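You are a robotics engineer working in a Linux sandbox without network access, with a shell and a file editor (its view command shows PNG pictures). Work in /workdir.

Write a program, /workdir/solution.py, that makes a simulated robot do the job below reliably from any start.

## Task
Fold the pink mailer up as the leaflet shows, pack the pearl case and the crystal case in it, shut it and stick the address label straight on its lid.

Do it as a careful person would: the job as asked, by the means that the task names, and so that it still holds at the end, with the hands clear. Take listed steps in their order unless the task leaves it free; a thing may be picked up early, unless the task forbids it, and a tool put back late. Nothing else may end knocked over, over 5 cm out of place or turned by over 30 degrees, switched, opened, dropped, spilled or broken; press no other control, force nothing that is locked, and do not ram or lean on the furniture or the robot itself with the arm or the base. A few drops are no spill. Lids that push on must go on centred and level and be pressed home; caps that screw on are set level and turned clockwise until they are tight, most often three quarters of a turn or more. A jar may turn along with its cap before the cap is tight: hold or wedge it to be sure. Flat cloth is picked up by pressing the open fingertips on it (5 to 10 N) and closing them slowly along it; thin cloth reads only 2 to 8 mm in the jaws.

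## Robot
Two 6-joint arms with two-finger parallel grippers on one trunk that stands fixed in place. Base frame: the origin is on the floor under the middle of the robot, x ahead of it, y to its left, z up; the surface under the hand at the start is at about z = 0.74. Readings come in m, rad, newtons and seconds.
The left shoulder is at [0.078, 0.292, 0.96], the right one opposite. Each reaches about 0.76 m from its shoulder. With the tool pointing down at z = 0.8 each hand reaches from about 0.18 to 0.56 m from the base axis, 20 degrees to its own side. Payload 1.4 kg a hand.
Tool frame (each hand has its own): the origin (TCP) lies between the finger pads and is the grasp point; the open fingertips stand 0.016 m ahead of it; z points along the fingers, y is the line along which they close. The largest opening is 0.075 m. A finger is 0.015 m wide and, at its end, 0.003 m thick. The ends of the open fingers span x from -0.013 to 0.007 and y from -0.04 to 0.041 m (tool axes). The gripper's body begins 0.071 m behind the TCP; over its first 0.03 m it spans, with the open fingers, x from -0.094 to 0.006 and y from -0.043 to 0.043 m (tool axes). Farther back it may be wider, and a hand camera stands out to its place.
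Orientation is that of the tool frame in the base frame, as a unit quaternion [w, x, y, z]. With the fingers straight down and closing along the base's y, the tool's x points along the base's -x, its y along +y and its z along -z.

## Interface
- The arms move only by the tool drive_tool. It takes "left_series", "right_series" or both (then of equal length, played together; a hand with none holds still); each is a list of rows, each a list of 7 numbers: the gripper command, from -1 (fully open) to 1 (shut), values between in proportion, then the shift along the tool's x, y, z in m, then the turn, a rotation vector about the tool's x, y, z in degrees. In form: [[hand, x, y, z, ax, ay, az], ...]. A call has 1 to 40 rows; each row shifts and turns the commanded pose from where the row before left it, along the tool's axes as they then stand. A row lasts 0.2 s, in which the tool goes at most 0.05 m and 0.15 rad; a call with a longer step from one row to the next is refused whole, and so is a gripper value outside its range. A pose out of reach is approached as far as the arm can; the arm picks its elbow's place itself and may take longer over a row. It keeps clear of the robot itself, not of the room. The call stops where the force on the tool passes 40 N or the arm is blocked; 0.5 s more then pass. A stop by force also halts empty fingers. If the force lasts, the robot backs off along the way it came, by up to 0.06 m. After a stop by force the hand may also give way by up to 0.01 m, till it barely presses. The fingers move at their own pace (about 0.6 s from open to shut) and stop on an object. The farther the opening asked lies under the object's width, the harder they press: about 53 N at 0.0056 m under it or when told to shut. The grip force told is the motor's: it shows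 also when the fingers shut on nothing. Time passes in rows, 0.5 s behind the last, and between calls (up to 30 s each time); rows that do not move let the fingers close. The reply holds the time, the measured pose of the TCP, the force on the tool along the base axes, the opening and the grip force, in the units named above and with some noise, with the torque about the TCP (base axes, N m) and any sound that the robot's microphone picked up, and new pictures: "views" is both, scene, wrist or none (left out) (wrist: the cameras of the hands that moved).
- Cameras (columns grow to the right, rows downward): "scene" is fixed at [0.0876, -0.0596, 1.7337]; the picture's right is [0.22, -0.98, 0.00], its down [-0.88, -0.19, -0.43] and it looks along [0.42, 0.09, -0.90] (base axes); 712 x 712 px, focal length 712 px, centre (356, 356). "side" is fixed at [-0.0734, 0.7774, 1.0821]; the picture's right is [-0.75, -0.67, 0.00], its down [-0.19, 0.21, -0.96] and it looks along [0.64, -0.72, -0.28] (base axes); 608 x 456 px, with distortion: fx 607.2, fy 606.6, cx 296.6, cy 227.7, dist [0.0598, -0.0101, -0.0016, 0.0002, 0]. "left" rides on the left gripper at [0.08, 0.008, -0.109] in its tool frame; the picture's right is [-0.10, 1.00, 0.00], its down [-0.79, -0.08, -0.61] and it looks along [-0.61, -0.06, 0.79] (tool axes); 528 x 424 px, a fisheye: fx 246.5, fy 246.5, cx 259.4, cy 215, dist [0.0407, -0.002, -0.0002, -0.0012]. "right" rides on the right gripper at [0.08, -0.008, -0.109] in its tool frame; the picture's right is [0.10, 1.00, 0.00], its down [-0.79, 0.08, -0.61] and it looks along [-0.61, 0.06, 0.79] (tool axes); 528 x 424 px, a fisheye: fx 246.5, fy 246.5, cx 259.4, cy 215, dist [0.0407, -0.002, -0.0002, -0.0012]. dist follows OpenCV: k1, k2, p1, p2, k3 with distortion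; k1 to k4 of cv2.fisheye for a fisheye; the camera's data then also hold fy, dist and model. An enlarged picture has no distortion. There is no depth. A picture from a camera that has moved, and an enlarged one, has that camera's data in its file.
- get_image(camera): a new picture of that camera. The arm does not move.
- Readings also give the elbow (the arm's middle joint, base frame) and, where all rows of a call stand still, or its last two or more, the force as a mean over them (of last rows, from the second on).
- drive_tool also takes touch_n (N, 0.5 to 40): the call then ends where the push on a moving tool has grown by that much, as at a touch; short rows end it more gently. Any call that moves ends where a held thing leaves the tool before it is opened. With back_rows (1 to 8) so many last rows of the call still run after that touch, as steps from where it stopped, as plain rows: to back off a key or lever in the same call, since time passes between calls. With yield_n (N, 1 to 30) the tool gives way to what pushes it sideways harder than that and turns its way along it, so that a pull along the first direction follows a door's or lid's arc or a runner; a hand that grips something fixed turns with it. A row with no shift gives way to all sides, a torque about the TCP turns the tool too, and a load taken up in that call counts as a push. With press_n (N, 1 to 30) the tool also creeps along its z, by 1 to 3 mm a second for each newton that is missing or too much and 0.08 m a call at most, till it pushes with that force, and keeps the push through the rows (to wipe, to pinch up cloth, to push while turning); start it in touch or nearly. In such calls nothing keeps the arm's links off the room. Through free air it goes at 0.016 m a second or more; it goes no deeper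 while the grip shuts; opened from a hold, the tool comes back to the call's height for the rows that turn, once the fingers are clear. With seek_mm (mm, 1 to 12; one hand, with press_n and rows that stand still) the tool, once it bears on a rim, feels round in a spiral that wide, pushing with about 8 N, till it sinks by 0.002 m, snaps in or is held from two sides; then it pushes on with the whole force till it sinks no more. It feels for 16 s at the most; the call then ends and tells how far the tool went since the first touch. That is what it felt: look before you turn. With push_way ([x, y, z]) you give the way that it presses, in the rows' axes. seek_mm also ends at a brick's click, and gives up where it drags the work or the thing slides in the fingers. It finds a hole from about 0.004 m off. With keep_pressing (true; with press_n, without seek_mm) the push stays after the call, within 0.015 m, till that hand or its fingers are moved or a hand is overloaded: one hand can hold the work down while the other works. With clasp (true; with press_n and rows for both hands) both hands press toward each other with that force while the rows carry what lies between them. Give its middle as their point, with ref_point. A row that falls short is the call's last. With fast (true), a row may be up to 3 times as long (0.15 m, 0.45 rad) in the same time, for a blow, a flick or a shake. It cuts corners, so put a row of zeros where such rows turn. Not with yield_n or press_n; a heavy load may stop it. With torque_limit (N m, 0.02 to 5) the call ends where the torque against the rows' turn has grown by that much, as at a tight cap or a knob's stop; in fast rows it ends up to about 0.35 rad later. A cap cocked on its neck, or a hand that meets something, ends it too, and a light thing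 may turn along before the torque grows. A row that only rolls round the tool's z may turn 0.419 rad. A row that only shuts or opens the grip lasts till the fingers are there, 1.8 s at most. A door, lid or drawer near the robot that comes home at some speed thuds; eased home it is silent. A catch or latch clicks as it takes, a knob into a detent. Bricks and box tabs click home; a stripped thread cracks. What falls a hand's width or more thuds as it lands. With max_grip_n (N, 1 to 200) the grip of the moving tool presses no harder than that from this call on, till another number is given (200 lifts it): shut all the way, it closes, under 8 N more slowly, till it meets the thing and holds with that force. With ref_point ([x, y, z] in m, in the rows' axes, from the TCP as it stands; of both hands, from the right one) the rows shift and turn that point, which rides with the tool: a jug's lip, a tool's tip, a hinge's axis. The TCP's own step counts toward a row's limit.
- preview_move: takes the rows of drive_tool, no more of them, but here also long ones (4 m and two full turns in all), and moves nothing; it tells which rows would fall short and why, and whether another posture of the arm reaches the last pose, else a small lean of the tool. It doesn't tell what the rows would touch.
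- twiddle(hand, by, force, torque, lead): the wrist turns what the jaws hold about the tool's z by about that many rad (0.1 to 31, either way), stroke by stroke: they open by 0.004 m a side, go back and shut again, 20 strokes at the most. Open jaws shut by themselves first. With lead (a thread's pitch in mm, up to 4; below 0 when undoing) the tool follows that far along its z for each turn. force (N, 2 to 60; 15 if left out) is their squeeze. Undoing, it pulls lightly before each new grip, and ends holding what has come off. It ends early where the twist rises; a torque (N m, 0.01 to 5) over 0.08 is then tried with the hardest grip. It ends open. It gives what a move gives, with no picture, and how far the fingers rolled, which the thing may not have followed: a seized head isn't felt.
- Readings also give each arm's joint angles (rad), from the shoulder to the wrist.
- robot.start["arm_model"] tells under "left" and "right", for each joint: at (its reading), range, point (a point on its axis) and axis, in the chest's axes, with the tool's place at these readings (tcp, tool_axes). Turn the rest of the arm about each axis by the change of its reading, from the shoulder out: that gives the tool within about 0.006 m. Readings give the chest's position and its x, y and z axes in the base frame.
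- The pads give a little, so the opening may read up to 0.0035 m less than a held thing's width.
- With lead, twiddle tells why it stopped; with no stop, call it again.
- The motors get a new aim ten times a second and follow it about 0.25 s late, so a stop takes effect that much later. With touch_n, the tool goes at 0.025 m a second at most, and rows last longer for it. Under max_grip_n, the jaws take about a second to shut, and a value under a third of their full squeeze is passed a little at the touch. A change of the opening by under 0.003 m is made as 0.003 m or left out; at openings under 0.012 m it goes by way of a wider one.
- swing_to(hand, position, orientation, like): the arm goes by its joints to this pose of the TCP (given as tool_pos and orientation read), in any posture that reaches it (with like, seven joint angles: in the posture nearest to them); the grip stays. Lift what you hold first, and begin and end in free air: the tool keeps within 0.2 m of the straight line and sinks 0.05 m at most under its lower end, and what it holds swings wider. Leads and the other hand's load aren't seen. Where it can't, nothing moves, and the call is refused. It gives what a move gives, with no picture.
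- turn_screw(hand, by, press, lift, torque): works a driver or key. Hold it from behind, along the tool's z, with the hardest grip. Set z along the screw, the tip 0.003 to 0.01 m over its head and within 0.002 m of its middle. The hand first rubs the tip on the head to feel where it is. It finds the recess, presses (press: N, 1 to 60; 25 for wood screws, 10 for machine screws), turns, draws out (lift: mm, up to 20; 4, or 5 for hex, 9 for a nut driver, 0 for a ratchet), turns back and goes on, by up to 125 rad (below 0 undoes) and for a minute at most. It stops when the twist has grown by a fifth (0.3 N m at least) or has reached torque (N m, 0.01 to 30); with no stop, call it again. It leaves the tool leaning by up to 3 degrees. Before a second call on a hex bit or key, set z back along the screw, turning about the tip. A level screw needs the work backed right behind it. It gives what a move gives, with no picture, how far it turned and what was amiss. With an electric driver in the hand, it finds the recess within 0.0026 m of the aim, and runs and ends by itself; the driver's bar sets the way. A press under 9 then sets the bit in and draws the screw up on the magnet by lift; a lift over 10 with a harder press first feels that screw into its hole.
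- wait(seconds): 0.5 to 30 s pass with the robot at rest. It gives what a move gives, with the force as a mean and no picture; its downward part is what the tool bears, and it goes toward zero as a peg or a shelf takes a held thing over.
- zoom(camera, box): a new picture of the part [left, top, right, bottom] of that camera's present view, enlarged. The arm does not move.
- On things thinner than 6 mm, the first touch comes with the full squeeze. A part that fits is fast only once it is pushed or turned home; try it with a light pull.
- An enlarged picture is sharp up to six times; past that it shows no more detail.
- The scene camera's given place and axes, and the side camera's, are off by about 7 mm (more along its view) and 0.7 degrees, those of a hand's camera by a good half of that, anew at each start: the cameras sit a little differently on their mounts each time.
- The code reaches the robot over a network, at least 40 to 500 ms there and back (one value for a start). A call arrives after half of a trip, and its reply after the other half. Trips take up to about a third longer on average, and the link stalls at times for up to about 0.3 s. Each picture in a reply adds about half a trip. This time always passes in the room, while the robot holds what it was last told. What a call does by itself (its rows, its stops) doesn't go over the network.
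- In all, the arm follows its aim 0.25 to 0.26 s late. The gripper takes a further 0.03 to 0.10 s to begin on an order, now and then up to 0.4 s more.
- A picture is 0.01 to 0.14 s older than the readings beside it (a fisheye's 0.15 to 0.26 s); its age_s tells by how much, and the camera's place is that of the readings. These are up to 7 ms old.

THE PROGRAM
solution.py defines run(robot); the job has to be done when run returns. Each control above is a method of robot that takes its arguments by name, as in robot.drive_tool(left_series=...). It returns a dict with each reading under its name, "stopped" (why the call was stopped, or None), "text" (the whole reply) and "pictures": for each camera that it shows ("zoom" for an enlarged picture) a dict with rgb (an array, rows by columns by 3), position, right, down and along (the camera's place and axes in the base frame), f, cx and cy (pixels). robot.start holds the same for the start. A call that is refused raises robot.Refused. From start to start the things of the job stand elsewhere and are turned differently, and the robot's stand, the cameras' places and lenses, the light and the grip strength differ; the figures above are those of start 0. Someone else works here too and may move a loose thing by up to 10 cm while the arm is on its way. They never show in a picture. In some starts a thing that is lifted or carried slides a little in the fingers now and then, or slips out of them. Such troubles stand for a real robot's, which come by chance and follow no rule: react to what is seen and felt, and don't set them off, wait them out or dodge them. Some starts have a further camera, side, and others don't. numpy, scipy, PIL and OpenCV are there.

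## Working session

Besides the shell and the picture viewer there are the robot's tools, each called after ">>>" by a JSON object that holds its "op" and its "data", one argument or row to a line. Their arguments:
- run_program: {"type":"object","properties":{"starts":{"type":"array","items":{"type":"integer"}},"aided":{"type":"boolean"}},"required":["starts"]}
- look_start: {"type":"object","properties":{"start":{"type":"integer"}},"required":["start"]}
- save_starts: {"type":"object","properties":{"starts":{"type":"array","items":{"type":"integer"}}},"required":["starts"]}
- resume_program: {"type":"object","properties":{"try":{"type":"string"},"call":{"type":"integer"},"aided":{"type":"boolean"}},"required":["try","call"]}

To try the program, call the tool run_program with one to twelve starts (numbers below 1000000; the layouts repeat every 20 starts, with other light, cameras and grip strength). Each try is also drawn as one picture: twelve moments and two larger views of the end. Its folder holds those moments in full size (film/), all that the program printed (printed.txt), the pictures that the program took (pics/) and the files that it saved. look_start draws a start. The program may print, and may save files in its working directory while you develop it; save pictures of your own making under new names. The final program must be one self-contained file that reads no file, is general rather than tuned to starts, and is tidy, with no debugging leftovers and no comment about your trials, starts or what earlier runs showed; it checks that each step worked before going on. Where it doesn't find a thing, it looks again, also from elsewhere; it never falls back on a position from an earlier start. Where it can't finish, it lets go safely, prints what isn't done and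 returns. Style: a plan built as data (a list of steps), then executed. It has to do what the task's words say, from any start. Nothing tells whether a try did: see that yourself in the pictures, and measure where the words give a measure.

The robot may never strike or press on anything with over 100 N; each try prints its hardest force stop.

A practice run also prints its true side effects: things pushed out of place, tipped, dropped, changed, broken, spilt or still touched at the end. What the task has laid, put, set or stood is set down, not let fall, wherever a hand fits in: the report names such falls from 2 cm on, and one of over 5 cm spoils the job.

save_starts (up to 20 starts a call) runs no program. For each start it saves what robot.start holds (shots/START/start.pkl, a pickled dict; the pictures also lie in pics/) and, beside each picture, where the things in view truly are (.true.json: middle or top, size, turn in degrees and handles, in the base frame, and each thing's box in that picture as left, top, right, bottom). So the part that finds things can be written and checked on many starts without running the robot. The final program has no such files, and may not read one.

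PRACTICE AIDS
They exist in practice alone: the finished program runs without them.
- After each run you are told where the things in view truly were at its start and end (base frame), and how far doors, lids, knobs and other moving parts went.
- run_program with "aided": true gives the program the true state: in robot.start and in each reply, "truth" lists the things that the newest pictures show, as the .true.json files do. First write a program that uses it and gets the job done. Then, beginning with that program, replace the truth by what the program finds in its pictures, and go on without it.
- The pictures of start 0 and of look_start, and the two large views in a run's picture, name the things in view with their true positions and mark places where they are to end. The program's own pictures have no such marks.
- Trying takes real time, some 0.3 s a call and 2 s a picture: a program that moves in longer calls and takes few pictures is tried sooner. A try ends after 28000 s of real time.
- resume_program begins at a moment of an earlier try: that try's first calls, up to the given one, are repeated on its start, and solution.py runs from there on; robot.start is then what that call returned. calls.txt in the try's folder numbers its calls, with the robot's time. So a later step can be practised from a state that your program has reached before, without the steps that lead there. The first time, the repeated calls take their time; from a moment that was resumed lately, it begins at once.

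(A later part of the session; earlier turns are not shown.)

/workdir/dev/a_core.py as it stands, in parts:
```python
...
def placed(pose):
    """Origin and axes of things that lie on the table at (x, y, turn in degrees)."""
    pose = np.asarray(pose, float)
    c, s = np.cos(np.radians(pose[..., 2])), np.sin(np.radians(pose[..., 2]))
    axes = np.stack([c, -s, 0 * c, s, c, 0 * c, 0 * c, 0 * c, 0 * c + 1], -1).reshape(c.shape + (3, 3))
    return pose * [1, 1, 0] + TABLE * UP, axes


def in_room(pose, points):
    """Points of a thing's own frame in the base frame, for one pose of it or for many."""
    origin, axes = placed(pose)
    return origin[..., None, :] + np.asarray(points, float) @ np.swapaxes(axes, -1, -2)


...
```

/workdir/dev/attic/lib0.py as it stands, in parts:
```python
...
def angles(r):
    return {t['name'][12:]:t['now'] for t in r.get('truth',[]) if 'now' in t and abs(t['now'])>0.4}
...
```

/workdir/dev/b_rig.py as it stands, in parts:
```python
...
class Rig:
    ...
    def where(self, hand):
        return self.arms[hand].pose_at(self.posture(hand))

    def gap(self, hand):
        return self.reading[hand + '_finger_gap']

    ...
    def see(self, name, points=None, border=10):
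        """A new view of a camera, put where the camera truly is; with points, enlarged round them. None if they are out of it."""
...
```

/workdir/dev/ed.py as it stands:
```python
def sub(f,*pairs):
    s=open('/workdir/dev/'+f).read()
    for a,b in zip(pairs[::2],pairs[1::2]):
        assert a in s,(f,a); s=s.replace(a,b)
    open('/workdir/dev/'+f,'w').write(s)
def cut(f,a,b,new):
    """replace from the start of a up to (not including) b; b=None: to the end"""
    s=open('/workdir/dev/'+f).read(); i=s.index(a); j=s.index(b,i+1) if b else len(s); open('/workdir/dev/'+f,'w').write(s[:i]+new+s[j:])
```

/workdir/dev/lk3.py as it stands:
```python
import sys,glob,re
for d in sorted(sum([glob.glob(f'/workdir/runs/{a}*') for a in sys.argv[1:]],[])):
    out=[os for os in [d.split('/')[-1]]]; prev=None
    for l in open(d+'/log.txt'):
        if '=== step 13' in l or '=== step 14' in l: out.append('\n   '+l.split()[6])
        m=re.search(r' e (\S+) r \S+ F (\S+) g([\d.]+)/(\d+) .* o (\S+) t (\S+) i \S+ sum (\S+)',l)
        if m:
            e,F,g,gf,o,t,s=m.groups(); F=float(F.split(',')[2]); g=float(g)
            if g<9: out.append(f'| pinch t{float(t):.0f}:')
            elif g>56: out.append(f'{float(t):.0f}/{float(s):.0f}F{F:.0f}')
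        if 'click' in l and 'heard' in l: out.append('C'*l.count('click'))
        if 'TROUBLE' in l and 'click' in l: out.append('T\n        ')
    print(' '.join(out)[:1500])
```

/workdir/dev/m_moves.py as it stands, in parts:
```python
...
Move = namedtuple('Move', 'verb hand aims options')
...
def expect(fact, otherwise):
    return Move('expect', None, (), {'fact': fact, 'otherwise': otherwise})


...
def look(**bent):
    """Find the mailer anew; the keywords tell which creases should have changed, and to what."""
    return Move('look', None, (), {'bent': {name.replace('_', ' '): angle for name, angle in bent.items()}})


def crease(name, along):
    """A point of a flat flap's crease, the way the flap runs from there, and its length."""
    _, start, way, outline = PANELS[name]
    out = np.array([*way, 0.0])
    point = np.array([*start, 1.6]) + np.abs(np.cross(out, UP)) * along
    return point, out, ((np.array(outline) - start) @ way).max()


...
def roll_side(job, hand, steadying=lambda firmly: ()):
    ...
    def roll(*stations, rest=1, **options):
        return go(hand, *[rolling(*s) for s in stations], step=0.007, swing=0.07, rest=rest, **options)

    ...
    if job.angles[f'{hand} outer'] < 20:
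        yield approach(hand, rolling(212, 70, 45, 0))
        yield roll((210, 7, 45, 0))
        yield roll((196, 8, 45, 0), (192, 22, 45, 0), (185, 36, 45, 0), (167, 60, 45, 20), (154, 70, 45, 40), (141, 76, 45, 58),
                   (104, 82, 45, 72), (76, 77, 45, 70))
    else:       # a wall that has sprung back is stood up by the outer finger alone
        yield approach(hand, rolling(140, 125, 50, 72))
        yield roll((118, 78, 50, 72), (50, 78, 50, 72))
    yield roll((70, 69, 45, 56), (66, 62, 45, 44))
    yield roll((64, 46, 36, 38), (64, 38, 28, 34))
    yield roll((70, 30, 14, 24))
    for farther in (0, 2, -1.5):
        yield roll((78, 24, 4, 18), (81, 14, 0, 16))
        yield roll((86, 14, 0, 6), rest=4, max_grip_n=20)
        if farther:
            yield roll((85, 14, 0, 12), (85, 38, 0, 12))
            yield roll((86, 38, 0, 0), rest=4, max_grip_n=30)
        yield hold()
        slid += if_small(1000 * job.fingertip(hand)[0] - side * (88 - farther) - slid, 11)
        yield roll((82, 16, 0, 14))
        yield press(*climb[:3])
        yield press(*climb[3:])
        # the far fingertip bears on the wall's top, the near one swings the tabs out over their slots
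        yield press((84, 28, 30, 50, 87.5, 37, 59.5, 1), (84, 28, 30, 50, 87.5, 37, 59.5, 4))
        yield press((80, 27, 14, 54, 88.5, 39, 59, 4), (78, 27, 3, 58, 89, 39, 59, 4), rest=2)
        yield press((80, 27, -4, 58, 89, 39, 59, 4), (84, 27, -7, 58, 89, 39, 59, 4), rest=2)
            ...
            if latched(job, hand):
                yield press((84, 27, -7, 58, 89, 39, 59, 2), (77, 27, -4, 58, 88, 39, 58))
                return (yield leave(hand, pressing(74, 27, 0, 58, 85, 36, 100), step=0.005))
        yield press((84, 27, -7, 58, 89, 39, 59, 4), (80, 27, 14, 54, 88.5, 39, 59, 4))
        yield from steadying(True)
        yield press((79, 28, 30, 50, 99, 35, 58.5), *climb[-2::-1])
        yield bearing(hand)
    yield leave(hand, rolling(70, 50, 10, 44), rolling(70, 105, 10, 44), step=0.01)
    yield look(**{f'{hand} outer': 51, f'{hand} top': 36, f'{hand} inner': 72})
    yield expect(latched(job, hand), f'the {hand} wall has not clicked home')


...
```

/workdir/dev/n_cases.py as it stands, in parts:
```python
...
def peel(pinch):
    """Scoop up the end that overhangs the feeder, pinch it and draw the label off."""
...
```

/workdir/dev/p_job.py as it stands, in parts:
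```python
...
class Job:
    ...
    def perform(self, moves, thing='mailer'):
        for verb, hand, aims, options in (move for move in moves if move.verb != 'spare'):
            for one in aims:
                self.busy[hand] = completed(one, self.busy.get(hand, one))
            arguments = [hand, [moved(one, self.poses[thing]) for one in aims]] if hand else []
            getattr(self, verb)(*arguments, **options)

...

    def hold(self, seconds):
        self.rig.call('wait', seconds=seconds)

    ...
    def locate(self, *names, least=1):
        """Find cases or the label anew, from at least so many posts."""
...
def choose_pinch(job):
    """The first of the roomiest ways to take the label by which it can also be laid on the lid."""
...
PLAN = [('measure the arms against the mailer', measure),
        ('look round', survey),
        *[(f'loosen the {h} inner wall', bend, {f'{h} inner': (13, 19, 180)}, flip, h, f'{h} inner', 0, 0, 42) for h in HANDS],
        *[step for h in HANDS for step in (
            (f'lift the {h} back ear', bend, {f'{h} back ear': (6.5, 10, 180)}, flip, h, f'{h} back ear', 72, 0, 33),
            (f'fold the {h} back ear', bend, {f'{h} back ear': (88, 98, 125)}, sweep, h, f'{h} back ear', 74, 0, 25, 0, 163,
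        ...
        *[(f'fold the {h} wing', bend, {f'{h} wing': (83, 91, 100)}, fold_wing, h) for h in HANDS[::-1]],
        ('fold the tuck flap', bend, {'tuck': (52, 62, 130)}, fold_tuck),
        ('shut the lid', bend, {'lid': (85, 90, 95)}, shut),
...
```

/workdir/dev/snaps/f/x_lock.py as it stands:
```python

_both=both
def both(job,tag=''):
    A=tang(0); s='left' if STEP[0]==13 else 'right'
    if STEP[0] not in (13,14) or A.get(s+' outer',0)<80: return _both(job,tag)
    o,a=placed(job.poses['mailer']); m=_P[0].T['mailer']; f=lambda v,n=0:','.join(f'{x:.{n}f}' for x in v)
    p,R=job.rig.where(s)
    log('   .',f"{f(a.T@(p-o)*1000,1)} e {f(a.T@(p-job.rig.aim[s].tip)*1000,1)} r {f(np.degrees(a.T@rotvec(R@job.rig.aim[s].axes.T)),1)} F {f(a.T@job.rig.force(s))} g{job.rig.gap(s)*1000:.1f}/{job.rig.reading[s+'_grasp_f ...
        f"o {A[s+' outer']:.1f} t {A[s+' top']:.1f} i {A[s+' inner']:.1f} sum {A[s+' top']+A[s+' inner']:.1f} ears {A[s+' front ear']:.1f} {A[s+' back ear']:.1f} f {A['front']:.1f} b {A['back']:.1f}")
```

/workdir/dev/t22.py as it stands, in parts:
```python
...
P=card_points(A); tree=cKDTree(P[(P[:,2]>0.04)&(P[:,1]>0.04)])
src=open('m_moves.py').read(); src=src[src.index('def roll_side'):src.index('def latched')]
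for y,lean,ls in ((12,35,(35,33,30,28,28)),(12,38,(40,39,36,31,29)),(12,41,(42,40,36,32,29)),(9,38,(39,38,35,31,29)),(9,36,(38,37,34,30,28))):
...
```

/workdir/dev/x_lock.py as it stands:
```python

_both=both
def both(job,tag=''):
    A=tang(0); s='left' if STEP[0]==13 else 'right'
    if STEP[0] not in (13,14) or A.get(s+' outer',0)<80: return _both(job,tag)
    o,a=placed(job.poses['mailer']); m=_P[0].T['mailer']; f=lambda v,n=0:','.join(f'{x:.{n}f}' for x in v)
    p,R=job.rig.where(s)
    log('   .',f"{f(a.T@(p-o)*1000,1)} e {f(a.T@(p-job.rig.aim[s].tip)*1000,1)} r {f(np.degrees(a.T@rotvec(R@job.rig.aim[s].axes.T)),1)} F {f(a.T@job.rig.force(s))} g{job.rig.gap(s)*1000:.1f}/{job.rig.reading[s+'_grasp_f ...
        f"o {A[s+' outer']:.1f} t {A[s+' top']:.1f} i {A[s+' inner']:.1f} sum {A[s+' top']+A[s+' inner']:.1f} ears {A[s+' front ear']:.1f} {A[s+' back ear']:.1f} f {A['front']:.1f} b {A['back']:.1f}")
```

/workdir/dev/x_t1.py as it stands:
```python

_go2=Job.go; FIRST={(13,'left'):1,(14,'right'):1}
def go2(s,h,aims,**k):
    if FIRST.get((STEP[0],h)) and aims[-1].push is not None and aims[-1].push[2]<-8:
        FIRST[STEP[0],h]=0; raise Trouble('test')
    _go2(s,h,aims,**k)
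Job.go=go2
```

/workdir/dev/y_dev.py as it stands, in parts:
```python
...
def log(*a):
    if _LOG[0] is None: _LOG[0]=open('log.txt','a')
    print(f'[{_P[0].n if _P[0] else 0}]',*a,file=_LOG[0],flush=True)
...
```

```bash
cd /workdir/dev; python3 lk3.py 104; cut -c1-200 /workdir/runs/104_start58/log.txt | tail -45
```

```text
104_start58 
   right 8/46F2 | pinch t72: 71/168F5 74/175F3 74/175F12 74/175F20 74/175F22 | pinch t72: | pinch t67: 73/168F4 74/174F3 74/174F14 74/174F22 74/174F24 | pinch t68: | pinch t65: 74/170F5 74/174F4 74/174F14 74/174F21 74/174F24 T
         | pinch t57: 63/169F5 70/180F5 CC 84/180F16 83/179F1 83/179F-1 83/179F0
[538]    . 78.6,8.3,33.3 e -6.5,-5.0,-11.4 r -0.5,2.3,-0.6 F -5,-4,24 g58.2/4 box -6.4,0.1,1.0 -0.8 o 89.3 t 74.3 i 99.5 sum 173.8 ears 89.4 89.4 f 87.9 b 90.3
[539]    . 71.2,14.9,46.2 e -7.3,-0.4,-2.3 r 0.4,1.3,1.6 F -3,2,3 g54.0/1 box -6.4,0.1,1.0 -0.8 o 89.3 t 74.3 i 99.5 sum 173.8 ears 89.4 89.4 f 87.9 b 90.3
[540]    . 83.4,16.7,44.5 e 0.1,4.7,2.5 r 1.2,-0.0,0.1 F 0,-0,2 g14.0/1 box -6.5,-0.9,1.0 -0.8 o 88.6 t 62.2 i 98.4 sum 160.6 ears 90.3 90.5 f 87.9 b 90.3
[541]    . 83.6,14.1,15.6 e -2.9,2.1,1.6 r 0.5,1.6,0.2 F -1,-1,2 g15.2/0 box -6.5,-0.9,1.0 -0.8 o 89.6 t 66.9 i 108.1 sum 175.0 ears 89.5 89.5 f 87.9 b 90.3
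[542]    . 84.6,14.1,15.3 e -1.9,2.1,1.3 r 0.6,0.9,0.1 F -1,0,-0 g7.6/8 box -6.5,-0.9,1.0 -0.8 o 90.0 t 68.2 i 111.9 sum 180.1 ears 89.5 89.5 f 87.9 b 90.3
[543]    . 84.9,11.4,35.6 e -3.6,-0.6,-2.4 r 0.1,1.3,0.7 F -2,1,-1 g11.8/0 box -5.5,-1.0,4.0 -0.8 o 89.8 t 63.3 i 112.3 sum 175.6 ears 89.5 89.5 f 87.9 b 90.3
[544]    . 84.5,10.3,35.0 e 1.0,-1.7,-3.0 r -0.1,0.1,0.5 F -2,0,0 g7.2/33 box -5.5,-2.0,4.0 -0.8 o 90.1 t 65.4 i 114.6 sum 180.0 ears 89.6 89.6 f 87.9 b 90.3
[546]    . 82.8,13.1,16.8 e -1.6,1.1,0.8 r 0.4,0.7,0.0 F -1,-1,1 g14.4/0 box -5.5,-1.0,1.0 -0.8 o 89.5 t 64.9 i 107.2 sum 172.1 ears 89.5 89.4 f 87.9 b 90.3
[547]    . 81.7,12.1,45.2 e 2.5,-1.3,-1.5 r 0.2,0.0,-0.7 F 0,0,0 g30.0/1 box -6.5,-1.9,2.0 -0.8 o 88.3 t 57.0 i 100.4 sum 157.4 ears 89.3 89.4 f 87.9 b 90.3
[548]    . 77.4,12.1,50.5 e -0.7,-1.3,-0.4 r -0.1,0.5,-0.5 F -0,-1,1 g48.4/1 box -6.5,-0.9,1.0 -0.8 o 87.7 t 58.3 i 94.3 sum 152.6 ears 89.3 89.3 f 87.9 b 90.3
[549]    . 74.9,11.7,49.4 e -0.0,-3.4,-1.3 r -0.8,1.2,-1.1 F -0,-2,8 g48.4/2 box -6.5,-0.9,1.0 0.2 o 87.7 t 65.5 i 87.9 sum 153.4 ears 89.3 89.3 f 87.9 b 90.3
[550]    . 76.3,12.6,43.2 e -1.4,-1.2,-3.3 r 0.1,0.6,0.4 F 0,-0,5 g57.8/1 box -6.5,-0.9,1.0 0.2 o 89.1 t 73.9 i 95.9 sum 169.8 ears 89.4 89.4 f 87.9 b 90.3
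[551]    . 74.9,12.7,41.0 e -8.1,-0.6,-4.6 r 0.2,2.9,-0.4 F -3,1,4 g57.8/1 box -6.5,-0.9,1.0 0.2 o 89.3 t 74.5 i 99.3 sum 173.8 ears 89.4 89.4 f 87.9 b 90.3
[552]    . 75.4,10.8,38.2 e -7.6,-2.5,-6.4 r 0.0,2.7,-0.4 F -3,-2,14 g58.0/2 box -6.5,-0.9,1.0 0.2 o 89.3 t 74.5 i 99.2 sum 173.7 ears 89.4 89.4 f 87.9 b 90.3
[553]    . 76.7,8.5,35.8 e -6.4,-4.8,-8.9 r -0.3,2.2,-0.5 F -3,-4,21 g58.2/3 box -6.5,-0.9,1.0 0.2 o 89.3 t 74.5 i 99.2 sum 173.7 ears 89.4 89.4 f 87.9 b 90.3
[554]    . 77.6,7.5,34.2 e -5.5,-5.8,-10.4 r -0.1,2.2,-0.6 F -4,-4,24 g58.4/4 box -6.5,-0.9,1.0 0.2 o 89.3 t 74.5 i 99.2 sum 173.7 ears 89.4 89.4 f 87.9 b 90.3
[555]    . 71.9,15.0,46.4 e -4.5,-0.3,-2.0 r 0.4,0.9,1.1 F -2,0,5 g54.0/1 box -6.5,-0.9,1.0 0.2 o 87.7 t 72.2 i 79.7 sum 151.9 ears 89.4 89.3 f 87.9 b 90.3
[556]    . 82.1,14.9,44.3 e 0.8,2.9,2.3 r 1.2,0.3,-0.1 F 1,-1,1 g14.0/1 box -6.5,-1.9,1.0 -0.8 o 89.0 t 61.6 i 98.9 sum 160.5 ears 90.2 90.1 f 87.9 b 90.3
[557]     . r L -78,-6,50 e -3,-6,-8 F 0.6,-0.6,9.8 g40 | R 89,11,99 e 2,-1,-2 F 0.7,-1.0,0.0 g44  | box -7,-2,1 -1 t0 lt=83 rbe=90 rfe=90 ri=68 ro=52 rt=43
[561]   look 397,-31,-89 d-4,6,-1 e-2,-1,0.2 q0.75 lt=90/83 li=90/97 rfe=103/89 ro=52 rt=39 ri=67
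[561]   TROUBLE the right wall has not clicked home
[567]   look 397,-31,-89 d0,-0,0 e-2,-1,0.3 q0.80 b=90 lt=90/82 rfe=97/89 ro=52 rt=47/43 ri=68
[569]   gL -2.7,0.5,0.0 q0.83
[570]     . l L -76,-4,53 e -2,-4,-5 F 0.9,1.2,10.8 g39  | box -1,2,1 -0 t0 
[572]   gR 0.1,-1.0,0.0 q0.76
[573]     . r L -76,-5,53 e -1,-5,-5 F 0.5,1.5,10.0 g39 | R 77,11,47 e 4,-1,-4 F 1.6,-0.0,0.5 g72  | box -1,2,1 -0 t0 ro=64
[574]     . r L -76,-5,53 e -2,-5,-5 F 1.1,2.0,10.4 g39 | R 86,10,44 e 4,-2,-2 F 1.2,-1.5,0.7 g44  | box -1,2,1 -0 t0 ri=71 ro=70
[575]    . 75.4,20.1,40.1 e -3.6,8.1,10.1 r 2.4,1.9,-0.2 F 3,-3,6 g34.8/6 box -5.2,6.7,1.0 3.7 o 86.6 t 24.7 i 97.5 sum 122.2 ears 113.6 89.7 f 88.1 b 89.5
[576]   !! ['stopped in row 5 (right hand): the held thing left the tool; the commanded pose is now the measured one']
[577]    . 78.8,15.9,30.4 e -2.8,3.9,3.3 r 0.8,1.2,-0.0 F 0,-0,1 g23.4/0 box -6.2,7.8,1.0 3.7 o 88.0 t 44.2 i 107.9 sum 152.1 ears 89.4 89.7 f 88.1 b 89.5
[578]    . 84.5,13.7,15.9 e -4.5,1.7,1.9 r 0.4,1.0,0.2 F 0,-0,0 g15.6/0 box -6.2,7.8,1.0 3.7 o 90.2 t 54.2 i 120.0 sum 174.2 ears 89.6 89.7 f 88.1 b 89.5
[579]    . 85.6,12.8,15.8 e -3.4,0.8,1.8 r 0.4,0.1,1.7 F -1,0,2 g7.0/30 box -5.2,6.7,1.0 3.7 o 90.5 t 56.8 i 122.7 sum 179.5 ears 89.9 89.9 f 88.1 b 89.5
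[581]    . 84.1,11.5,15.9 e -2.6,-0.5,-0.1 r 0.2,0.5,0.5 F -1,-0,-0 g14.2/0 box -5.2,6.7,1.0 3.7 o 90.2 t 55.1 i 120.2 sum 175.3 ears 89.9 89.9 f 88.1 b 89.5
[582]    . 80.9,12.4,46.6 e -0.6,-1.0,-0.2 r -0.0,0.3,-0.3 F -0,-0,-0 g30.0/1 box -5.2,5.7,2.0 3.7 o 88.3 t 40.9 i 112.1 sum 153.0 ears 89.4 89.8 f 88.1 b 89.5
[583]    . 78.4,11.6,50.3 e -1.9,-1.8,-0.6 r -0.3,0.3,-0.2 F -1,1,0 g51.2/0 box -5.2,5.7,1.0 3.7 o 87.5 t 44.9 i 104.0 sum 148.9 ears 89.4 89.8 f 88.1 b 89.5
[584]    . 76.4,10.4,48.0 e -0.7,-4.7,-2.6 r -1.3,0.8,-0.5 F 0,-0,6 g51.4/1 box -5.2,5.7,1.0 3.7 o 88.1 t 54.0 i 100.9 sum 154.9 ears 89.4 89.7 f 88.1 b 89.5
[585]    . 78.4,11.2,44.2 e -1.6,-2.5,-2.3 r -0.6,0.4,0.3 F 0,-1,5 g57.6/1 box -5.2,5.7,1.0 3.7 o 89.2 t 62.7 i 105.9 sum 168.6 ears 89.4 89.7 f 88.1 b 89.5
[586]    . 79.7,11.7,42.7 e -5.6,-1.7,-2.9 r 0.4,2.1,-0.7 F -3,1,5 g57.6/2 box -5.2,5.7,1.0 3.7 o 89.9 t 69.5 i 110.6 sum 180.1 ears 89.5 89.5 f 88.1 b 89.5
[587]   !! ['heard: click, click']
[587]    . 80.1,9.7,39.2 e -5.2,-3.6,-5.5 r -0.5,1.4,-0.6 F -3,-2,16 g57.6/0 box -5.2,5.7,1.0 3.7 o 89.6 t 84.1 i 96.4 sum 180.5 ears 89.5 89.5 f 88.1 b 89.5
[588]    . 80.4,12.8,44.3 e 0.3,-1.0,-0.5 r -0.3,-0.4,0.3 F 1,-1,1 g57.6/0 box -5.2,5.7,1.0 3.7 o 89.5 t 82.8 i 96.4 sum 179.2 ears 89.5 89.5 f 88.1 b 89.5
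[589]    . 75.4,10.4,85.9 e 0.6,-0.8,-1.4 r -0.1,-0.5,0.3 F -1,0,-1 g57.6/0 box -5.2,4.7,1.0 3.7 o 89.5 t 82.8 i 96.4 sum 179.2 ears 89.5 89.5 f 88.1 b 89.5
[592]    . 250.2,-3.7,189.6 e 0.3,-0.5,-0.4 r -0.1,0.0,0.2 F -0,1,0 g74.4/0 box -6.2,4.8,1.0 2.7 o 89.5 t 82.8 i 96.4 sum 179.2 ears 89.5 89.5 f 90.6 b 89.4
[598]   look 400,-26,-86 d3,5,3 e-2,-1,0.5 q0.80 b=90 lt=90/82 li=90/97 rfe=90 ro=90 rt=90/83 ri=90/96
[598] END OK
```

```bash
cd /workdir/dev; python3 - <<'E'
import sys; sys.path.insert(0,'/workdir/dev')
from ed import *
sub('m_moves.py',
"""        if farther:
            yield roll((85, 14, 0, 12), (85, 38, 0, 12))
            yield roll((86, 38, 0, 0), rest=4, max_grip_n=30)
""","")
E
./bld -r 101_start58 13 -s 15 x_lock.py x_t1.py
```

```text
resume: try 101_start58 call 445
built 159803
```

>>> {"op": "resume_program", "data": {
  "try": "101_start58",
  "call": 445,
  "aided": true
}}

```text
start 58: the program ran to its end; ended at 1361 s after 135 calls; force stops 0; side effects: none; picture: runs/105_start58/film.png
truly, at the start (base frame, m): pink mailer middle [0.31, -0.054, 0.741], turned -102.0 degrees; pearl case middle [0.466, 0.116, 0.748], turned -131.0 degrees; pink mailer inside top [0.314, -0.055, 0.742], turned -102.0 degrees; crystal case middle [0.332, 0.282, 0.748], turned 11.0 degrees; address label middle [0.497, -0.24, 0.815], turned -108.0 degrees; pink mailer right back ear middle [0.363, -0.18, 0.741], turned to 0.0 degrees (shut 90.0, open 0.0); pink mailer right outer wall middle [0.285, -0.171, 0.741], turned to -0.0 degrees (shut 90.0, open 0.0); pink mailer right wall top middle [0.279, -0.201, 0.741], turned to 0.0 degrees (shut 90.0, open 0.0); pink mailer right inner wall middle [0.273, -0.23, 0.741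], turned to 0.0 degrees (shut 90.0, open 0.0); pink mailer right lid wing middle [0.444, -0.187, 0.741], turned to 0.0 degrees (shut 90.0, open 0.0); pink mailer back wall middle [0.388, -0.071, 0.741], turned to -0.0 degrees (shut 90.0, open 0.0); pink mailer right front ear middle [0.211, -0.148, 0.741], turned to -0.0 degrees (shut 90.0, open 0.0); pink mailer lid middle [0.464, -0.087, 0.741], turned to -0.0 degrees (shut 90.0, open 0.0); label feeder middle [0.538, -0.253, 0.777], turned -108.0 degrees; pink mailer left inner wall middle [0.347, 0.121, 0.741], turned to 0.0 degrees (shut 90.0, open 0.0); pink mailer left wall top middle [0.341, 0.092, 0.741], turned to 0.0 degrees (shut 90.0, open 0.0)
truly, at the end (base frame, m): pink mailer middle [0.41, -0.028, 0.741], turned -94.0 degrees; pearl case middle [0.477, 0.276, 0.748], turned 177.0 degrees; pink mailer inside top [0.414, -0.028, 0.742], turned -94.0 degrees; crystal case middle [0.332, 0.282, 0.748], turned 11.0 degrees; address label middle [0.497, -0.24, 0.815], turned -108.0 degrees; pink mailer right lid wing middle [0.456, -0.134, 0.848], turned to 0.1 degrees (shut 90.0, open 0.0); pink mailer right wall top middle [0.403, -0.117, 0.796], turned to 82.8 degrees (shut 90.0, open 0.0); label feeder middle [0.538, -0.253, 0.777], turned -108.0 degrees; pink mailer left lid wing middle [0.471, 0.07, 0.848], turned to 0.2 degrees (shut 90.0, open 0.0); pink mailer left wall top middle [0.417, 0.061, 0.796], turned to 83.9 degrees (shut 90.0, open 0.0); pink mailer right outer wall middle [0.403, -0.12, 0.769], turned to 89.5 degrees (shut 90.0, open 0.0); pink mailer right inner wall middle [0.404, -0.114, 0.77], turned to 96.4 degrees (shut 90.0, open 0.0); pink mailer right back ear middle [0.433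, -0.119, 0.767], turned to 89.5 degrees (shut 90.0, open 0.0); pink mailer left front ear middle [0.387, 0.063, 0.767], turned to 89.4 degrees (shut 90.0, open 0.0); pink mailer right front ear middle [0.374, -0.115, 0.767], turned to 89.5 degrees (shut 90.0, open 0.0); pink mailer left outer wall middle [0.417, 0.064, 0.769], turned to 89.5 degrees (shut 90.0, open 0.0)
truly, parts that move: pink mailer right back ear turns from 90 (shut) to 0 (open) degrees: 0 at the start, 0 to 109.9 on the way, 89.5 at the end; pink mailer right outer wall turns from 90 (shut) to 0 (open) degrees: -0 at the start, -0 to 90.6 on the way, 89.5 at the end; pink mailer right wall top turns from 90 (shut) to 0 (open) degrees: 0 at the start, -0.7 to 84.1 on the way, 82.8 at the end; pink mailer right inner wall turns from 90 (shut) to 0 (open) degrees: 0 at the start, 0 to 128.4 on the way, 96.4 at the end; pink mailer right lid wing turns from 90 (shut) to 0 (open) degrees: 0 at the start, 0 to 0.1 on the way, 0.1 at the end; pink mailer back wall turns from 90 (shut) to 0 (open) degrees: -0 at the start, -0 to 91.3 on the way, 89.7 at the end; pink mailer right front ear turns from 90 (shut) to 0 (open) degrees: -0 at the start, -0 to 110.5 on the way, 89.5 at the end; pink mailer lid turns from 90 (shut) to 0 (open) degrees: -0 at the start, -1 to -0 on the way, -0.9 at the end
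```

```bash
cd /workdir/dev; python3 lk3.py 105; grep -n "TROUBLE\|look\|===\|END" /workdir/runs/105_start58/log.txt | cut -c1-170
```

```text
105_start58 
   left 8/45F2 | pinch t53: 55/167F5 58/180F4 32/107F-1 | pinch t56: 51/163F3 56/179F2 76/180F9 83/180F8 CC 85/180F18 83/179F0 83/179F-1 83/179F1 83/179F0 
   right 11/53F1 | pinch t56: 56/168F4 59/180F5 | pinch t55: 56/166F4 59/180F5 CC 84/180F13 83/179F-1 83/179F-1 83/179F0
1:[445] === step 13 lock the left side wall cpu 0
4:[449]   look 396,-40,-90 d-4,0,0 e-2,0,0.0 q0.88 
12:[464]   look 398,-40,-89 d2,0,1 e-2,-1,0.3 q0.78 b=91 rbe=66
28:[481]   TROUBLE test
29:[487]   look 407,-35,-95 d9,4,-6 e-2,-1,-0.2 q0.61 b=90 lfe=57 lbe=29 lo=72 lt=3 li=22 rbe=63/58
31:[491]   look 407,-35,-95 d-0,0,0 e-2,-1,-0.0 q0.63 b=90 lbe=90 li=28 rbe=66
53:[520]   look 409,-33,-96 d3,2,-1 e-2,-0,0.1 q0.85 b=90 lfe=90 lo=90 lt=90/83 li=90 rbe=96
54:[520] === step 14 lock the right side wall cpu 16
74:[544]   TROUBLE test
75:[552]   look 408,-31,-95 d-1,2,1 e-3,-1,-0.1 q0.76 b=90 lt=90/84 rfe=92/89 ro=92/52 rt=150/33 ri=42/72
96:[580]   look 408,-29,-94 d-1,2,1 e-2,-1,-0.1 q0.82 b=90 lt=90/84 ro=90 rt=90/83 ri=90/96
97:[580] END OK
```

```bash
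cd /workdir/dev; python3 - <<'E'
import sys; sys.path.insert(0,'/workdir/dev')
from ed import *
sub('m_moves.py',
"""def crease(name, along):""","""def creased(bent):
    \"\"\"Wherever the moves end from here on, the creases will spring back to about these angles.\"\"\"
    return Move('creased', None, (), {'bent': bent})


def crease(name, along):""",
"""    yield roll((70, 69, 45, 56), (66, 62, 45, 44))
""","""    yield creased({f'{hand} outer': 51, f'{hand} top': 36, f'{hand} inner': 72})
    yield roll((70, 69, 45, 56), (66, 62, 45, 44))
""",
"""    yield look(**{f'{hand} outer': 51, f'{hand} top': 36, f'{hand} inner': 72})
    yield expect(""","""    yield expect(""")
sub('p_job.py',"""    def hold(self, seconds):""","""    def creased(self, bent):
        self.angles.update(bent)

    def hold(self, seconds):""",
"""('fold the tuck flap', bend, {'tuck': (52, 62, 130)}, fold_tuck)""","""('fold the tuck flap', bend, {'tuck': (52, 62, 130), 'lid': (-40, -12, 40)}, fold_tuck)""")
E
cat x_peel.py; ./bld -r 101_start44 2 x_peel.py; grep -n "def find_label" -B3 -A50 f_see.py
```

```text
def shots(job,hand='right'):
    pts=in_room(job.poses['label'],[(x,y,0.075+z) for x in(-.05,.05) for y in(-.07,.04) for z in (-0.01,0.04)])
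    for n in job.rig.fixed: job.rig.see(n,pts,8)
    job.rig.see(hand)
    t=_P[0].T.get('address label'); o,a=placed(job.poses['label']); p,R=job.rig.where(hand); g=job.rig.gap(hand)
    log('   label',(a.T@(np.array(t['centre'])-o)*1000).round(1),t['yaw'],t.get('tilt'),'tips',*[(a.T@(p+s*g/2*R[:,1]-o)*1000).round(1) for s in(-1,1)])
def peel_test(job):
    job.locate('label'); pinch=job.pinch=PINCH or choose_pinch(job)
    for m in peel(pinch):
        if m.verb=='go' and len(m.aims)==6 and job.rig.gap(pinch.hand)>0.01:
            for a in m.aims: job.perform([m._replace(aims=[a])],'label'); shots(job)
            continue
        job.perform([m],'label')
        if m.verb=='go': shots(job)
PINCH=None
PLAN[2:]=[('peel',peel_test)]
TRIES=1
resume: try 101_start44 call 71
built 159264
393-    return fit_outline(views, lambda pose: label_edges(views, pose, height), OF_LABEL, pose)
394-
395-
396:def find_label(views):
397-    """Where the label lies on its feeder, and how well the views bear both out."""
398-    chart = density(views, 'white', FEEDER[2], 0.06) * density(views, 'dark', FEEDER[2], 0.15)
399-    spots = summits(chart, 5, 0.15 * chart.max() + 0.02)
400-    fits = [fit_label(views, np.r_[spot, angle]) for spot in spots for angle in range(0, 180, 20)]
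401-    rated = [(pose + spin * UP, share, borne_out(views, block_edges(views, feeder_pose(pose + spin * UP), FEEDER), OF_BLOCK, 0.002))
402-             for pose, share in fits for spin in (0, 180) if share > 0.4]
403-    pose, share, feeder = max(rated, key=lambda fit: fit[1] + fit[2], default=(None, 0, 0))
404-    return pose, min(share, feeder + 0.2)
```

>>> {"op": "resume_program", "data": {
  "try": "101_start44",
  "call": 71,
  "aided": true
}}

```text
start 44: the program ran to its end; ended at 133 s after 49 calls; force stops 0; side effects: parcel label is still touched; picture: runs/106_start44/film.png
truly, at the start (base frame, m): pink mailer middle [0.337, 0.062, 0.741], turned -176.0 degrees; pearl case middle [0.447, 0.237, 0.748], turned -33.0 degrees; pink mailer inside top [0.338, 0.058, 0.742], turned -176.0 degrees; crystal case middle [0.293, 0.25, 0.748], turned -67.0 degrees; address label middle [0.241, -0.32, 0.815], turned -83.0 degrees; pink mailer front wall middle [0.332, 0.141, 0.741], turned to 0.0 degrees (shut 90.0, open 0.0); pink mailer right lid wing middle [0.247, -0.104, 0.741], turned to 0.0 degrees (shut 90.0, open 0.0); pink mailer right back ear middle [0.232, -0.024, 0.741], turned to 0.0 degrees (shut 90.0, open 0.0); pink mailer lid middle [0.349, -0.095, 0.741], turned to -0.0 degrees (shut 90.0, open 0.0); pink mailer left front ear middle [0.443, 0.148, 0.741], turned to -0.0 degrees (shut 90.0, open 0.0); pink mailer right front ear middle [0.22, 0.132, 0.741], turned to -0.0 degrees (shut 90.0, open 0.0); pink mailer back wall middle [0.343, -0.017, 0.741], turned to -0.0 degrees (shut 90.0, open 0.0); pink mailer tuck flap middle [0.354, -0.17, 0.741], turned to -0.0 degrees (shut 90.0, open 0.0); pink mailer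 right outer wall middle [0.218, 0.054, 0.741], turned to -0.0 degrees (shut 90.0, open 0.0); pink mailer right wall top middle [0.188, 0.051, 0.741], turned to 0.0 degrees (shut 90.0, open 0.0); pink mailer right inner wall middle [0.159, 0.049, 0.741], turned to 0.0 degrees (shut 90.0, open 0.0)
truly, at the end (base frame, m): pink mailer middle [0.337, 0.062, 0.741], turned -176.0 degrees; pearl case middle [0.447, 0.237, 0.748], turned -33.0 degrees; pink mailer inside top [0.338, 0.058, 0.742], turned -176.0 degrees; crystal case middle [0.293, 0.25, 0.748], turned -67.0 degrees; address label middle [0.236, -0.321, 0.882], turned -84.0 degrees; label feeder middle [0.284, -0.315, 0.777], turned -83.0 degrees; pink mailer tuck flap middle [0.354, -0.17, 0.741], turned to -0.0 degrees (shut 90.0, open 0.0); pink mailer front wall middle [0.332, 0.141, 0.741], turned to 0.0 degrees (shut 90.0, open 0.0); pink mailer right lid wing middle [0.247, -0.104, 0.741], turned to 0.0 degrees (shut 90.0, open 0.0); pink mailer right front ear middle [0.22, 0.132, 0.741], turned to -0.0 degrees (shut 90.0, open 0.0); pink mailer left front ear middle [0.443, 0.148, 0.741], turned to -0.0 degrees (shut 90.0, open 0.0); pink mailer lid middle [0.349, -0.095, 0.741], turned to -0.0 degrees (shut 90.0, open 0.0); pink mailer right outer wall middle [0.218, 0.054, 0.741], turned to -0.0 degrees (shut 90.0, open 0.0); pink mailer left outer wall middle [0.457, 0.071, 0.741], turned to -0.0 degrees (shut 90.0, open 0.0); pink mailer right back ear middle [0.232, -0.024, 0.741], turned to 0.0 degrees (shut 90.0, open 0.0); pink mailer right wall top middle [0.188, 0.051, 0.741], turned to 0.0 degrees (shut 90.0, open 0.0)
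truly, parts that move: pink mailer front wall turns from 90 (shut) to 0 (open) degrees: 0 at the start, 0 to 0 on the way, 0 at the end; pink mailer right lid wing turns from 90 (shut) to 0 (open) degrees: 0 at the start, 0 to 0 on the way, 0 at the end; pink mailer right back ear turns from 90 (shut) to 0 (open) degrees: 0 at the start, 0 to 0 on the way, 0 at the end; pink mailer lid turns from 90 (shut) to 0 (open) degrees: -0 at the start, -0 to -0 on the way, -0 at the end; pink mailer left front ear turns from 90 (shut) to 0 (open) degrees: -0 at the start, -0 to -0 on the way, -0 at the end; pink mailer right front ear turns from 90 (shut) to 0 (open) degrees: -0 at the start, -0 to -0 on the way, -0 at the end; pink mailer back wall turns from 90 (shut) to 0 (open) degrees: -0 at the start, -0 to -0 on the way, -0 at the end; pink mailer tuck flap turns from 90 (shut) to 0 (open) degrees: -0 at the start, -0 to -0 on the way, -0 at the end
```

```bash
cd /workdir/dev; cut -c1-200 /workdir/runs/106_start44/log.txt; ls /workdir/runs/106_start44/pics | tr '\n' ' '; cat mont
```

```text
[71] === step 2 peel cpu 0
[76]   at label n4 e1,2,-0.8 q0.84
[76]   pinch Pinch(hand='right', side=1, tilt=9, roll=-15) -0.009984691550103768
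[79]   gR 5.0,-1.5,0.0 q0.70
[81]     . r R 127,371,71 e -0,0,-0 F -0.4,-0.4,0.5 g75  | box 1,-1,1 -0 t0 
[84]    label [ 2.2 -1.2 75. ] -83.0 0 tips [ 0.2 32.3 77.4] [  0.  -41.6  65.6]
[85]     . r R 125,371,71 e 1,0,-1 F 0.2,-0.3,0.1 g75  | box 1,-1,1 -0 t0 
[88]    label [ 2.2 -1.2 75. ] -83.0 0 tips [ 0.3 34.5 76.9] [  0.2 -39.5  65.3]
[89]     . r R 125,371,73 e 3,0,-1 F 1.6,0.3,0.5 g75  | box 1,-1,1 -0 t0 
[92]    label [ 2.2 -1.2 76. ] -83.0 0 tips [-0.  34.7 78.2] [ -0.2 -39.4  67.2]
[93]     . r R 124,371,75 e 4,-0,-1 F 1.8,0.1,-0.3 g75  | box 1,-1,1 -0 t0 
[96]    label [ 2.2 -1.2 77. ] -83.0 0 tips [-0.2 35.2 80.4] [ -0.4 -38.9  69.6]
[97]     . r R 123,370,79 e 4,-0,-1 F 0.5,0.5,-0.3 g75  | box 1,-1,1 -0 t0 
[100]    label [ 2.2 -1.2 79. ] -83.0 0 tips [-0.6 36.2 84.4] [ -0.7 -38.   73.6]
[101]     . r R 119,372,82 e 1,1,-1 F 0.2,-0.0,0.7 g75  | box 1,-1,1 -0 t0 
[104]    label [ 2.4  0.8 83. ] -83.0 0 tips [ 0.7 40.1 87.7] [  0.6 -34.   76.4]
[105]     . r R 115,372,86 e -1,1,-1 F 0.8,-0.3,0.3 g75  | box 1,-1,1 -0 t0 
[108]    label [ 1.7  2.9 85. ] -83.0 0 tips [ 0.9 43.9 91.7] [  0.9 -30.1  79.9]
[109]     . r R 114,371,88 e 0,1,-1 F 0.2,-0.5,-1.1 g75  | box 1,-1,1 -0 t0 
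[112]    label [ 1.8  3.9 86. ] -83.0 0 tips [ 0.7 45.2 94.2] [  0.7 -28.8  82.6]
[113]     . r R 148,372,81 e -2,-0,-1 F 0.4,-0.2,0.3 g0  | box 1,-1,1 -0 t0 
[116]    label [ 3.2 -1.3 88. ] -84.0 0 tips [ -0.3 -25.6  80.8] [ -0.3 -26.   80.7]
[117]     . r R 130,372,160 e -1,1,-1 F 0.7,-0.3,-0.8 g0  | box 1,-1,1 -0 t0 
[120]    label [  2.7  -6.3 142. ] -84.0 82 tips [  0.7  -7.5 160.3] [  0.7  -7.9 160.3]
[120] END OK
084_zoom.json 084_zoom.png 086_left.json 086_left.png 087_right.json 087_right.png 088_scene.json 088_scene.png 089_side.json 089_side.png 094_right.json 094_right.png 097_zoom.json 097_zoom.png 098_zoom.json 098_zoom.png 099_right.json 099_right.png 101_zoom.json 101_zoom.png 102_zoom.json 102_zoom.png 103_right.json 103_right.png 106_zoom.json 106_zoom.png 107_zoom.json 107_zoom.png 108_right.json 108_right.png 110_zoom.json 110_zoom.png 111_zoom.json 111_zoom.png 112_right.json 112_right.png 114_zoom.json 114_zoom.png 115_zoom.json 115_zoom.png 116_right.json 116_right.png 119_zoom.json 119_zoom.png 120_zoom.json 120_zoom.png 121_right.json 121_right.png 123_zoom.json 123_zoom.png 124_zoom.json 124_zoom.png 125_right.json 125_right.png 127_zoom.json 127_zoom.png 128_zoom.json 128_zoom.png 129_right.json 129_right.png 132_zoom.json 132_zoom.png 133_zoom.json 133_zoom.png 134_right.json 134_right.png 136_zoom.json 136_zoom.png 137_zoom.json 137_zoom.png 138_right.json 138_right.png #!/usr/bin/env python3
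"""mont RUN cols size n1 n2 ... : montage of pictures by call number (RUN '-' = newest) -> view/m.png"""
import sys,glob,cv2,numpy as np,os
run=sys.argv[1]
run=sorted(glob.glob('/workdir/runs/*'),key=os.path.getmtime)[-1] if run=='-' else glob.glob('/workdir/runs/'+run+'*')[0]
cols,size=int(sys.argv[2]),int(sys.argv[3]); fs=[]
for a in sys.argv[4:]:
    fs+=sorted(glob.glob(f'{run}/pics/{int(a):03d}_*.png') if a.isdigit() else (glob.glob(f'{run}/pics/*{a}*.png') or glob.glob(f'{run}/{a}*.png') or glob.glob(f'{run}/{a}*.jpg')))
ims=[]
for f in fs:
    im=cv2.imread(f); k=size/im.shape[1]; im=cv2.resize(im,None,fx=k,fy=k,interpolation=cv2.INTER_AREA)
    im=im[:,:size]
    cv2.putText(im,os.path.basename(f)[:-4],(3,14),0,0.45,(0,255,255),1); ims.append(im)
rows=[]
for i in range(0,len(ims),cols):
    r=ims[i:i+cols]; H=max(x.shape[0] for x in r); R=np.zeros((H,size*cols,3),np.uint8)
    for j,x in enumerate(r): R[:x.shape[0],j*size:j*size+x.shape[1]]=x
    rows.append(R)
cv2.imwrite('/workdir/view/m.png',np.vstack(rows)); print(run,len(ims))
```

```bash
cd /workdir/dev; ./mont 106 4 380 102 111 115 120 124 128 133 137
```

```text
/workdir/runs/106_start44 8
```

View /workdir/view/m.png

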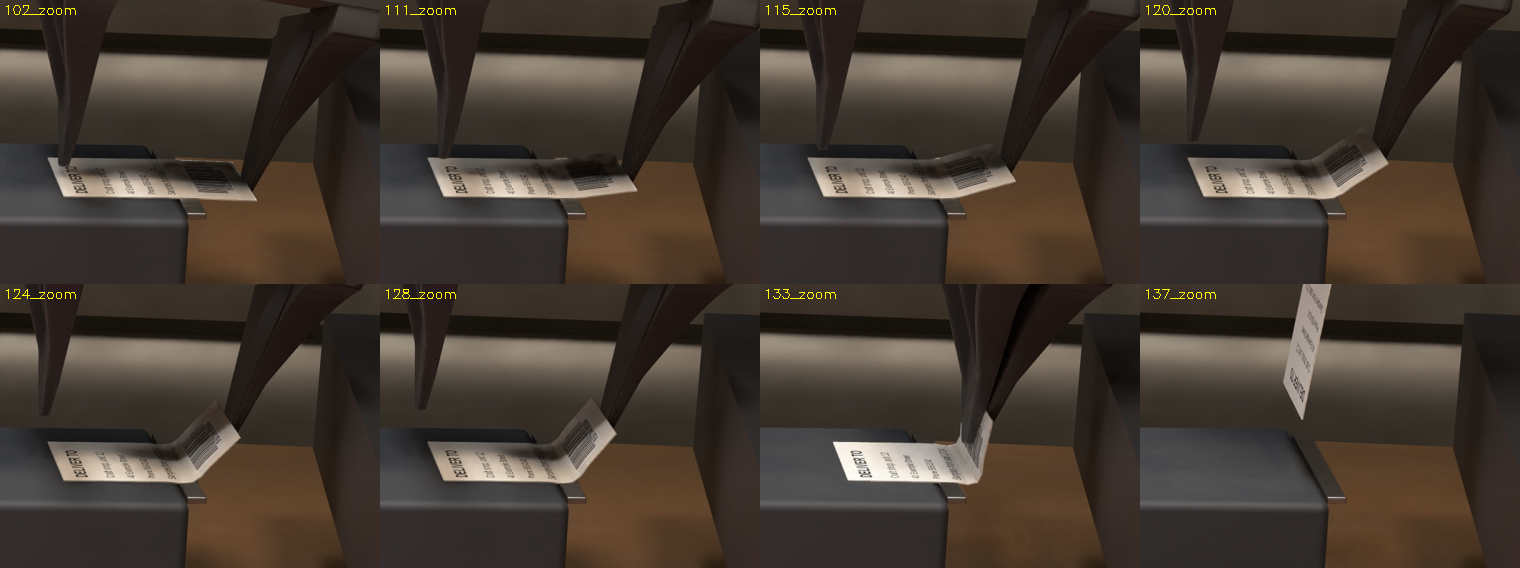

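```bash
cd /workdir/dev; cat > x_peel2.py <<'E'

def shots(job,hand='right'):
    job.rig.see('scene',in_room(job.poses['label'],[(x,y,0.075+z) for x in(-.05,.05) for y in(-.07,.04) for z in (-0.01,0.09)]),8)
    t=_P[0].T.get('address label'); o,a=placed(job.poses['label']); p,R=job.rig.where(hand); g=job.rig.gap(hand)
    log('   label',(a.T@(np.array(t['centre'])-o)*1000).round(1),t['yaw'],t.get('tilt'),'tips',(a.T@(p-o)*1000).round(1),'dist',round(1000*np.linalg.norm(p-t['centre']),1))
def peel_test(job):
    job.locate('label'); pinch=job.pinch=choose_pinch(job)
    for m in peel(pinch):
        job.perform([m],'label')
        if m.verb=='go': shots(job)
PLAN[2:]=[('peel',peel_test)]
TRIES=1
E
./bld -r 083_start22 2 x_peel2.py
```

```text
resume: try 083_start22 call 73
built 159553
```

>>> {"op": "resume_program", "data": {
  "try": "083_start22",
  "call": 73,
  "aided": true
}}

```text
start 22: the program ran to its end; ended at 131 s after 19 calls; force stops 0; side effects: none; picture: runs/107_start22/film.png
truly, at the start (base frame, m): pink mailer middle [0.278, -0.149, 0.741], turned -158.0 degrees; pearl case middle [0.35, 0.066, 0.748], turned -157.0 degrees; pink mailer inside top [0.279, -0.153, 0.742], turned -158.0 degrees; crystal case middle [0.565, 0.102, 0.748], turned -16.0 degrees; address label middle [0.141, -0.522, 0.815], turned -166.0 degrees; pink mailer front wall middle [0.248, -0.076, 0.741], turned to 0.0 degrees (shut 90.0, open 0.0); pink mailer left front ear middle [0.352, -0.034, 0.741], turned to -0.0 degrees (shut 90.0, open 0.0); pink mailer left outer wall middle [0.388, -0.104, 0.741], turned to -0.0 degrees (shut 90.0, open 0.0); pink mailer right front ear middle [0.145, -0.119, 0.741], turned to -0.0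 degrees (shut 90.0, open 0.0); pink mailer left wall top middle [0.416, -0.092, 0.741], turned to 0.0 degrees (shut 90.0, open 0.0); pink mailer left inner wall middle [0.444, -0.081, 0.741], turned to 0.0 degrees (shut 90.0, open 0.0); pink mailer back wall middle [0.308, -0.223, 0.741], turned to -0.0 degrees (shut 90.0, open 0.0); pink mailer lid middle [0.337, -0.295, 0.741], turned to -0.0 degrees (shut 90.0, open 0.0); pink mailer right outer wall middle [0.167, -0.194, 0.741], turned to -0.0 degrees (shut 90.0, open 0.0); pink mailer right lid wing middle [0.243, -0.335, 0.741], turned to 0.0 degrees (shut 90.0, open 0.0); pink mailer right back ear middle [0.204, -0.263, 0.741], turned to 0.0 degrees (shut 90.0, open 0.0)
truly, at the end (base frame, m): pink mailer middle [0.278, -0.149, 0.741], turned -158.0 degrees; pearl case middle [0.35, 0.066, 0.748], turned -157.0 degrees; pink mailer inside top [0.279, -0.153, 0.742], turned -158.0 degrees; crystal case middle [0.565, 0.102, 0.748], turned -16.0 degrees; address label middle [0.146, -0.546, 0.815], turned -169.0 degrees; label feeder middle [0.151, -0.564, 0.777], turned -166.0 degrees; pink mailer right lid wing middle [0.243, -0.335, 0.741], turned to 0.0 degrees (shut 90.0, open 0.0); pink mailer left front ear middle [0.352, -0.034, 0.741], turned to -0.0 degrees (shut 90.0, open 0.0); pink mailer front wall middle [0.248, -0.076, 0.741], turned to 0.0 degrees (shut 90.0, open 0.0); pink mailer right back ear middle [0.204, -0.263, 0.741], turned to 0.0 degrees (shut 90.0, open 0.0); pink mailer tuck flap middle [0.366, -0.364, 0.741], turned to -0.0 degrees (shut 90.0, open 0.0); pink mailer left wall top middle [0.416, -0.092, 0.741], turned to 0.0 degrees (shut 90.0, open 0.0); pink mailer left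 inner wall middle [0.444, -0.081, 0.741], turned to 0.0 degrees (shut 90.0, open 0.0); pink mailer left outer wall middle [0.388, -0.104, 0.741], turned to -0.0 degrees (shut 90.0, open 0.0); pink mailer lid middle [0.337, -0.295, 0.741], turned to -0.0 degrees (shut 90.0, open 0.0); pink mailer right inner wall middle [0.112, -0.217, 0.741], turned to 0.0 degrees (shut 90.0, open 0.0)
truly, parts that move: pink mailer front wall turns from 90 (shut) to 0 (open) degrees: 0 at the start, 0 to 0 on the way, 0 at the end; pink mailer left front ear turns from 90 (shut) to 0 (open) degrees: -0 at the start, -0 to -0 on the way, -0 at the end; pink mailer left outer wall turns from 90 (shut) to 0 (open) degrees: -0 at the start, -0 to -0 on the way, -0 at the end; pink mailer right front ear turns from 90 (shut) to 0 (open) degrees: -0 at the start, -0 to -0 on the way, -0 at the end; pink mailer left wall top turns from 90 (shut) to 0 (open) degrees: 0 at the start, 0 to 0 on the way, 0 at the end; pink mailer left inner wall turns from 90 (shut) to 0 (open) degrees: 0 at the start, 0 to 0 on the way, 0 at the end; pink mailer back wall turns from 90 (shut) to 0 (open) degrees: -0 at the start, -0 to -0 on the way, -0 at the end; pink mailer lid turns from 90 (shut) to 0 (open) degrees: -0 at the start, -0 to -0 on the way, -0 at the end
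```

```bash
cd /workdir/dev; grep -v "   \. " /workdir/runs/107_start22/log.txt | cut -c1-200; ./bld -r 083_start30 2 x_peel2.py
```

```text
[73] === step 2 peel cpu 0
[78]   at label n4 e-1,4,-0.5 q0.90
[78]   pinch Pinch(hand='right', side=1, tilt=9, roll=0) 0.005
[81]   gR 2.5,5.0,0.0 q0.84
[84]    label [ 0.4  4.4 75. ] -166.0 0 tips [-0.2 -5.  72. ] dist 9.9
[86]    label [ 0.4  4.4 75. ] -166.0 0 tips [-1.1 -1.8 72. ] dist 7.0
[88]    label [ 0.6  9.5 86. ] -166.0 0 tips [-1.5  8.5 89.7] dist 4.4
[90]    label [ 1.1 28.9 75. ] -169.0 0 tips [ -0.8 -27.1  82.7] dist 56.5
[92]    label [ 1.1 28.9 75. ] -169.0 0 tips [ -0.   -8.4 162. ] dist 94.7
[92] END OK
resume: try 083_start30 call 69
built 158801
```

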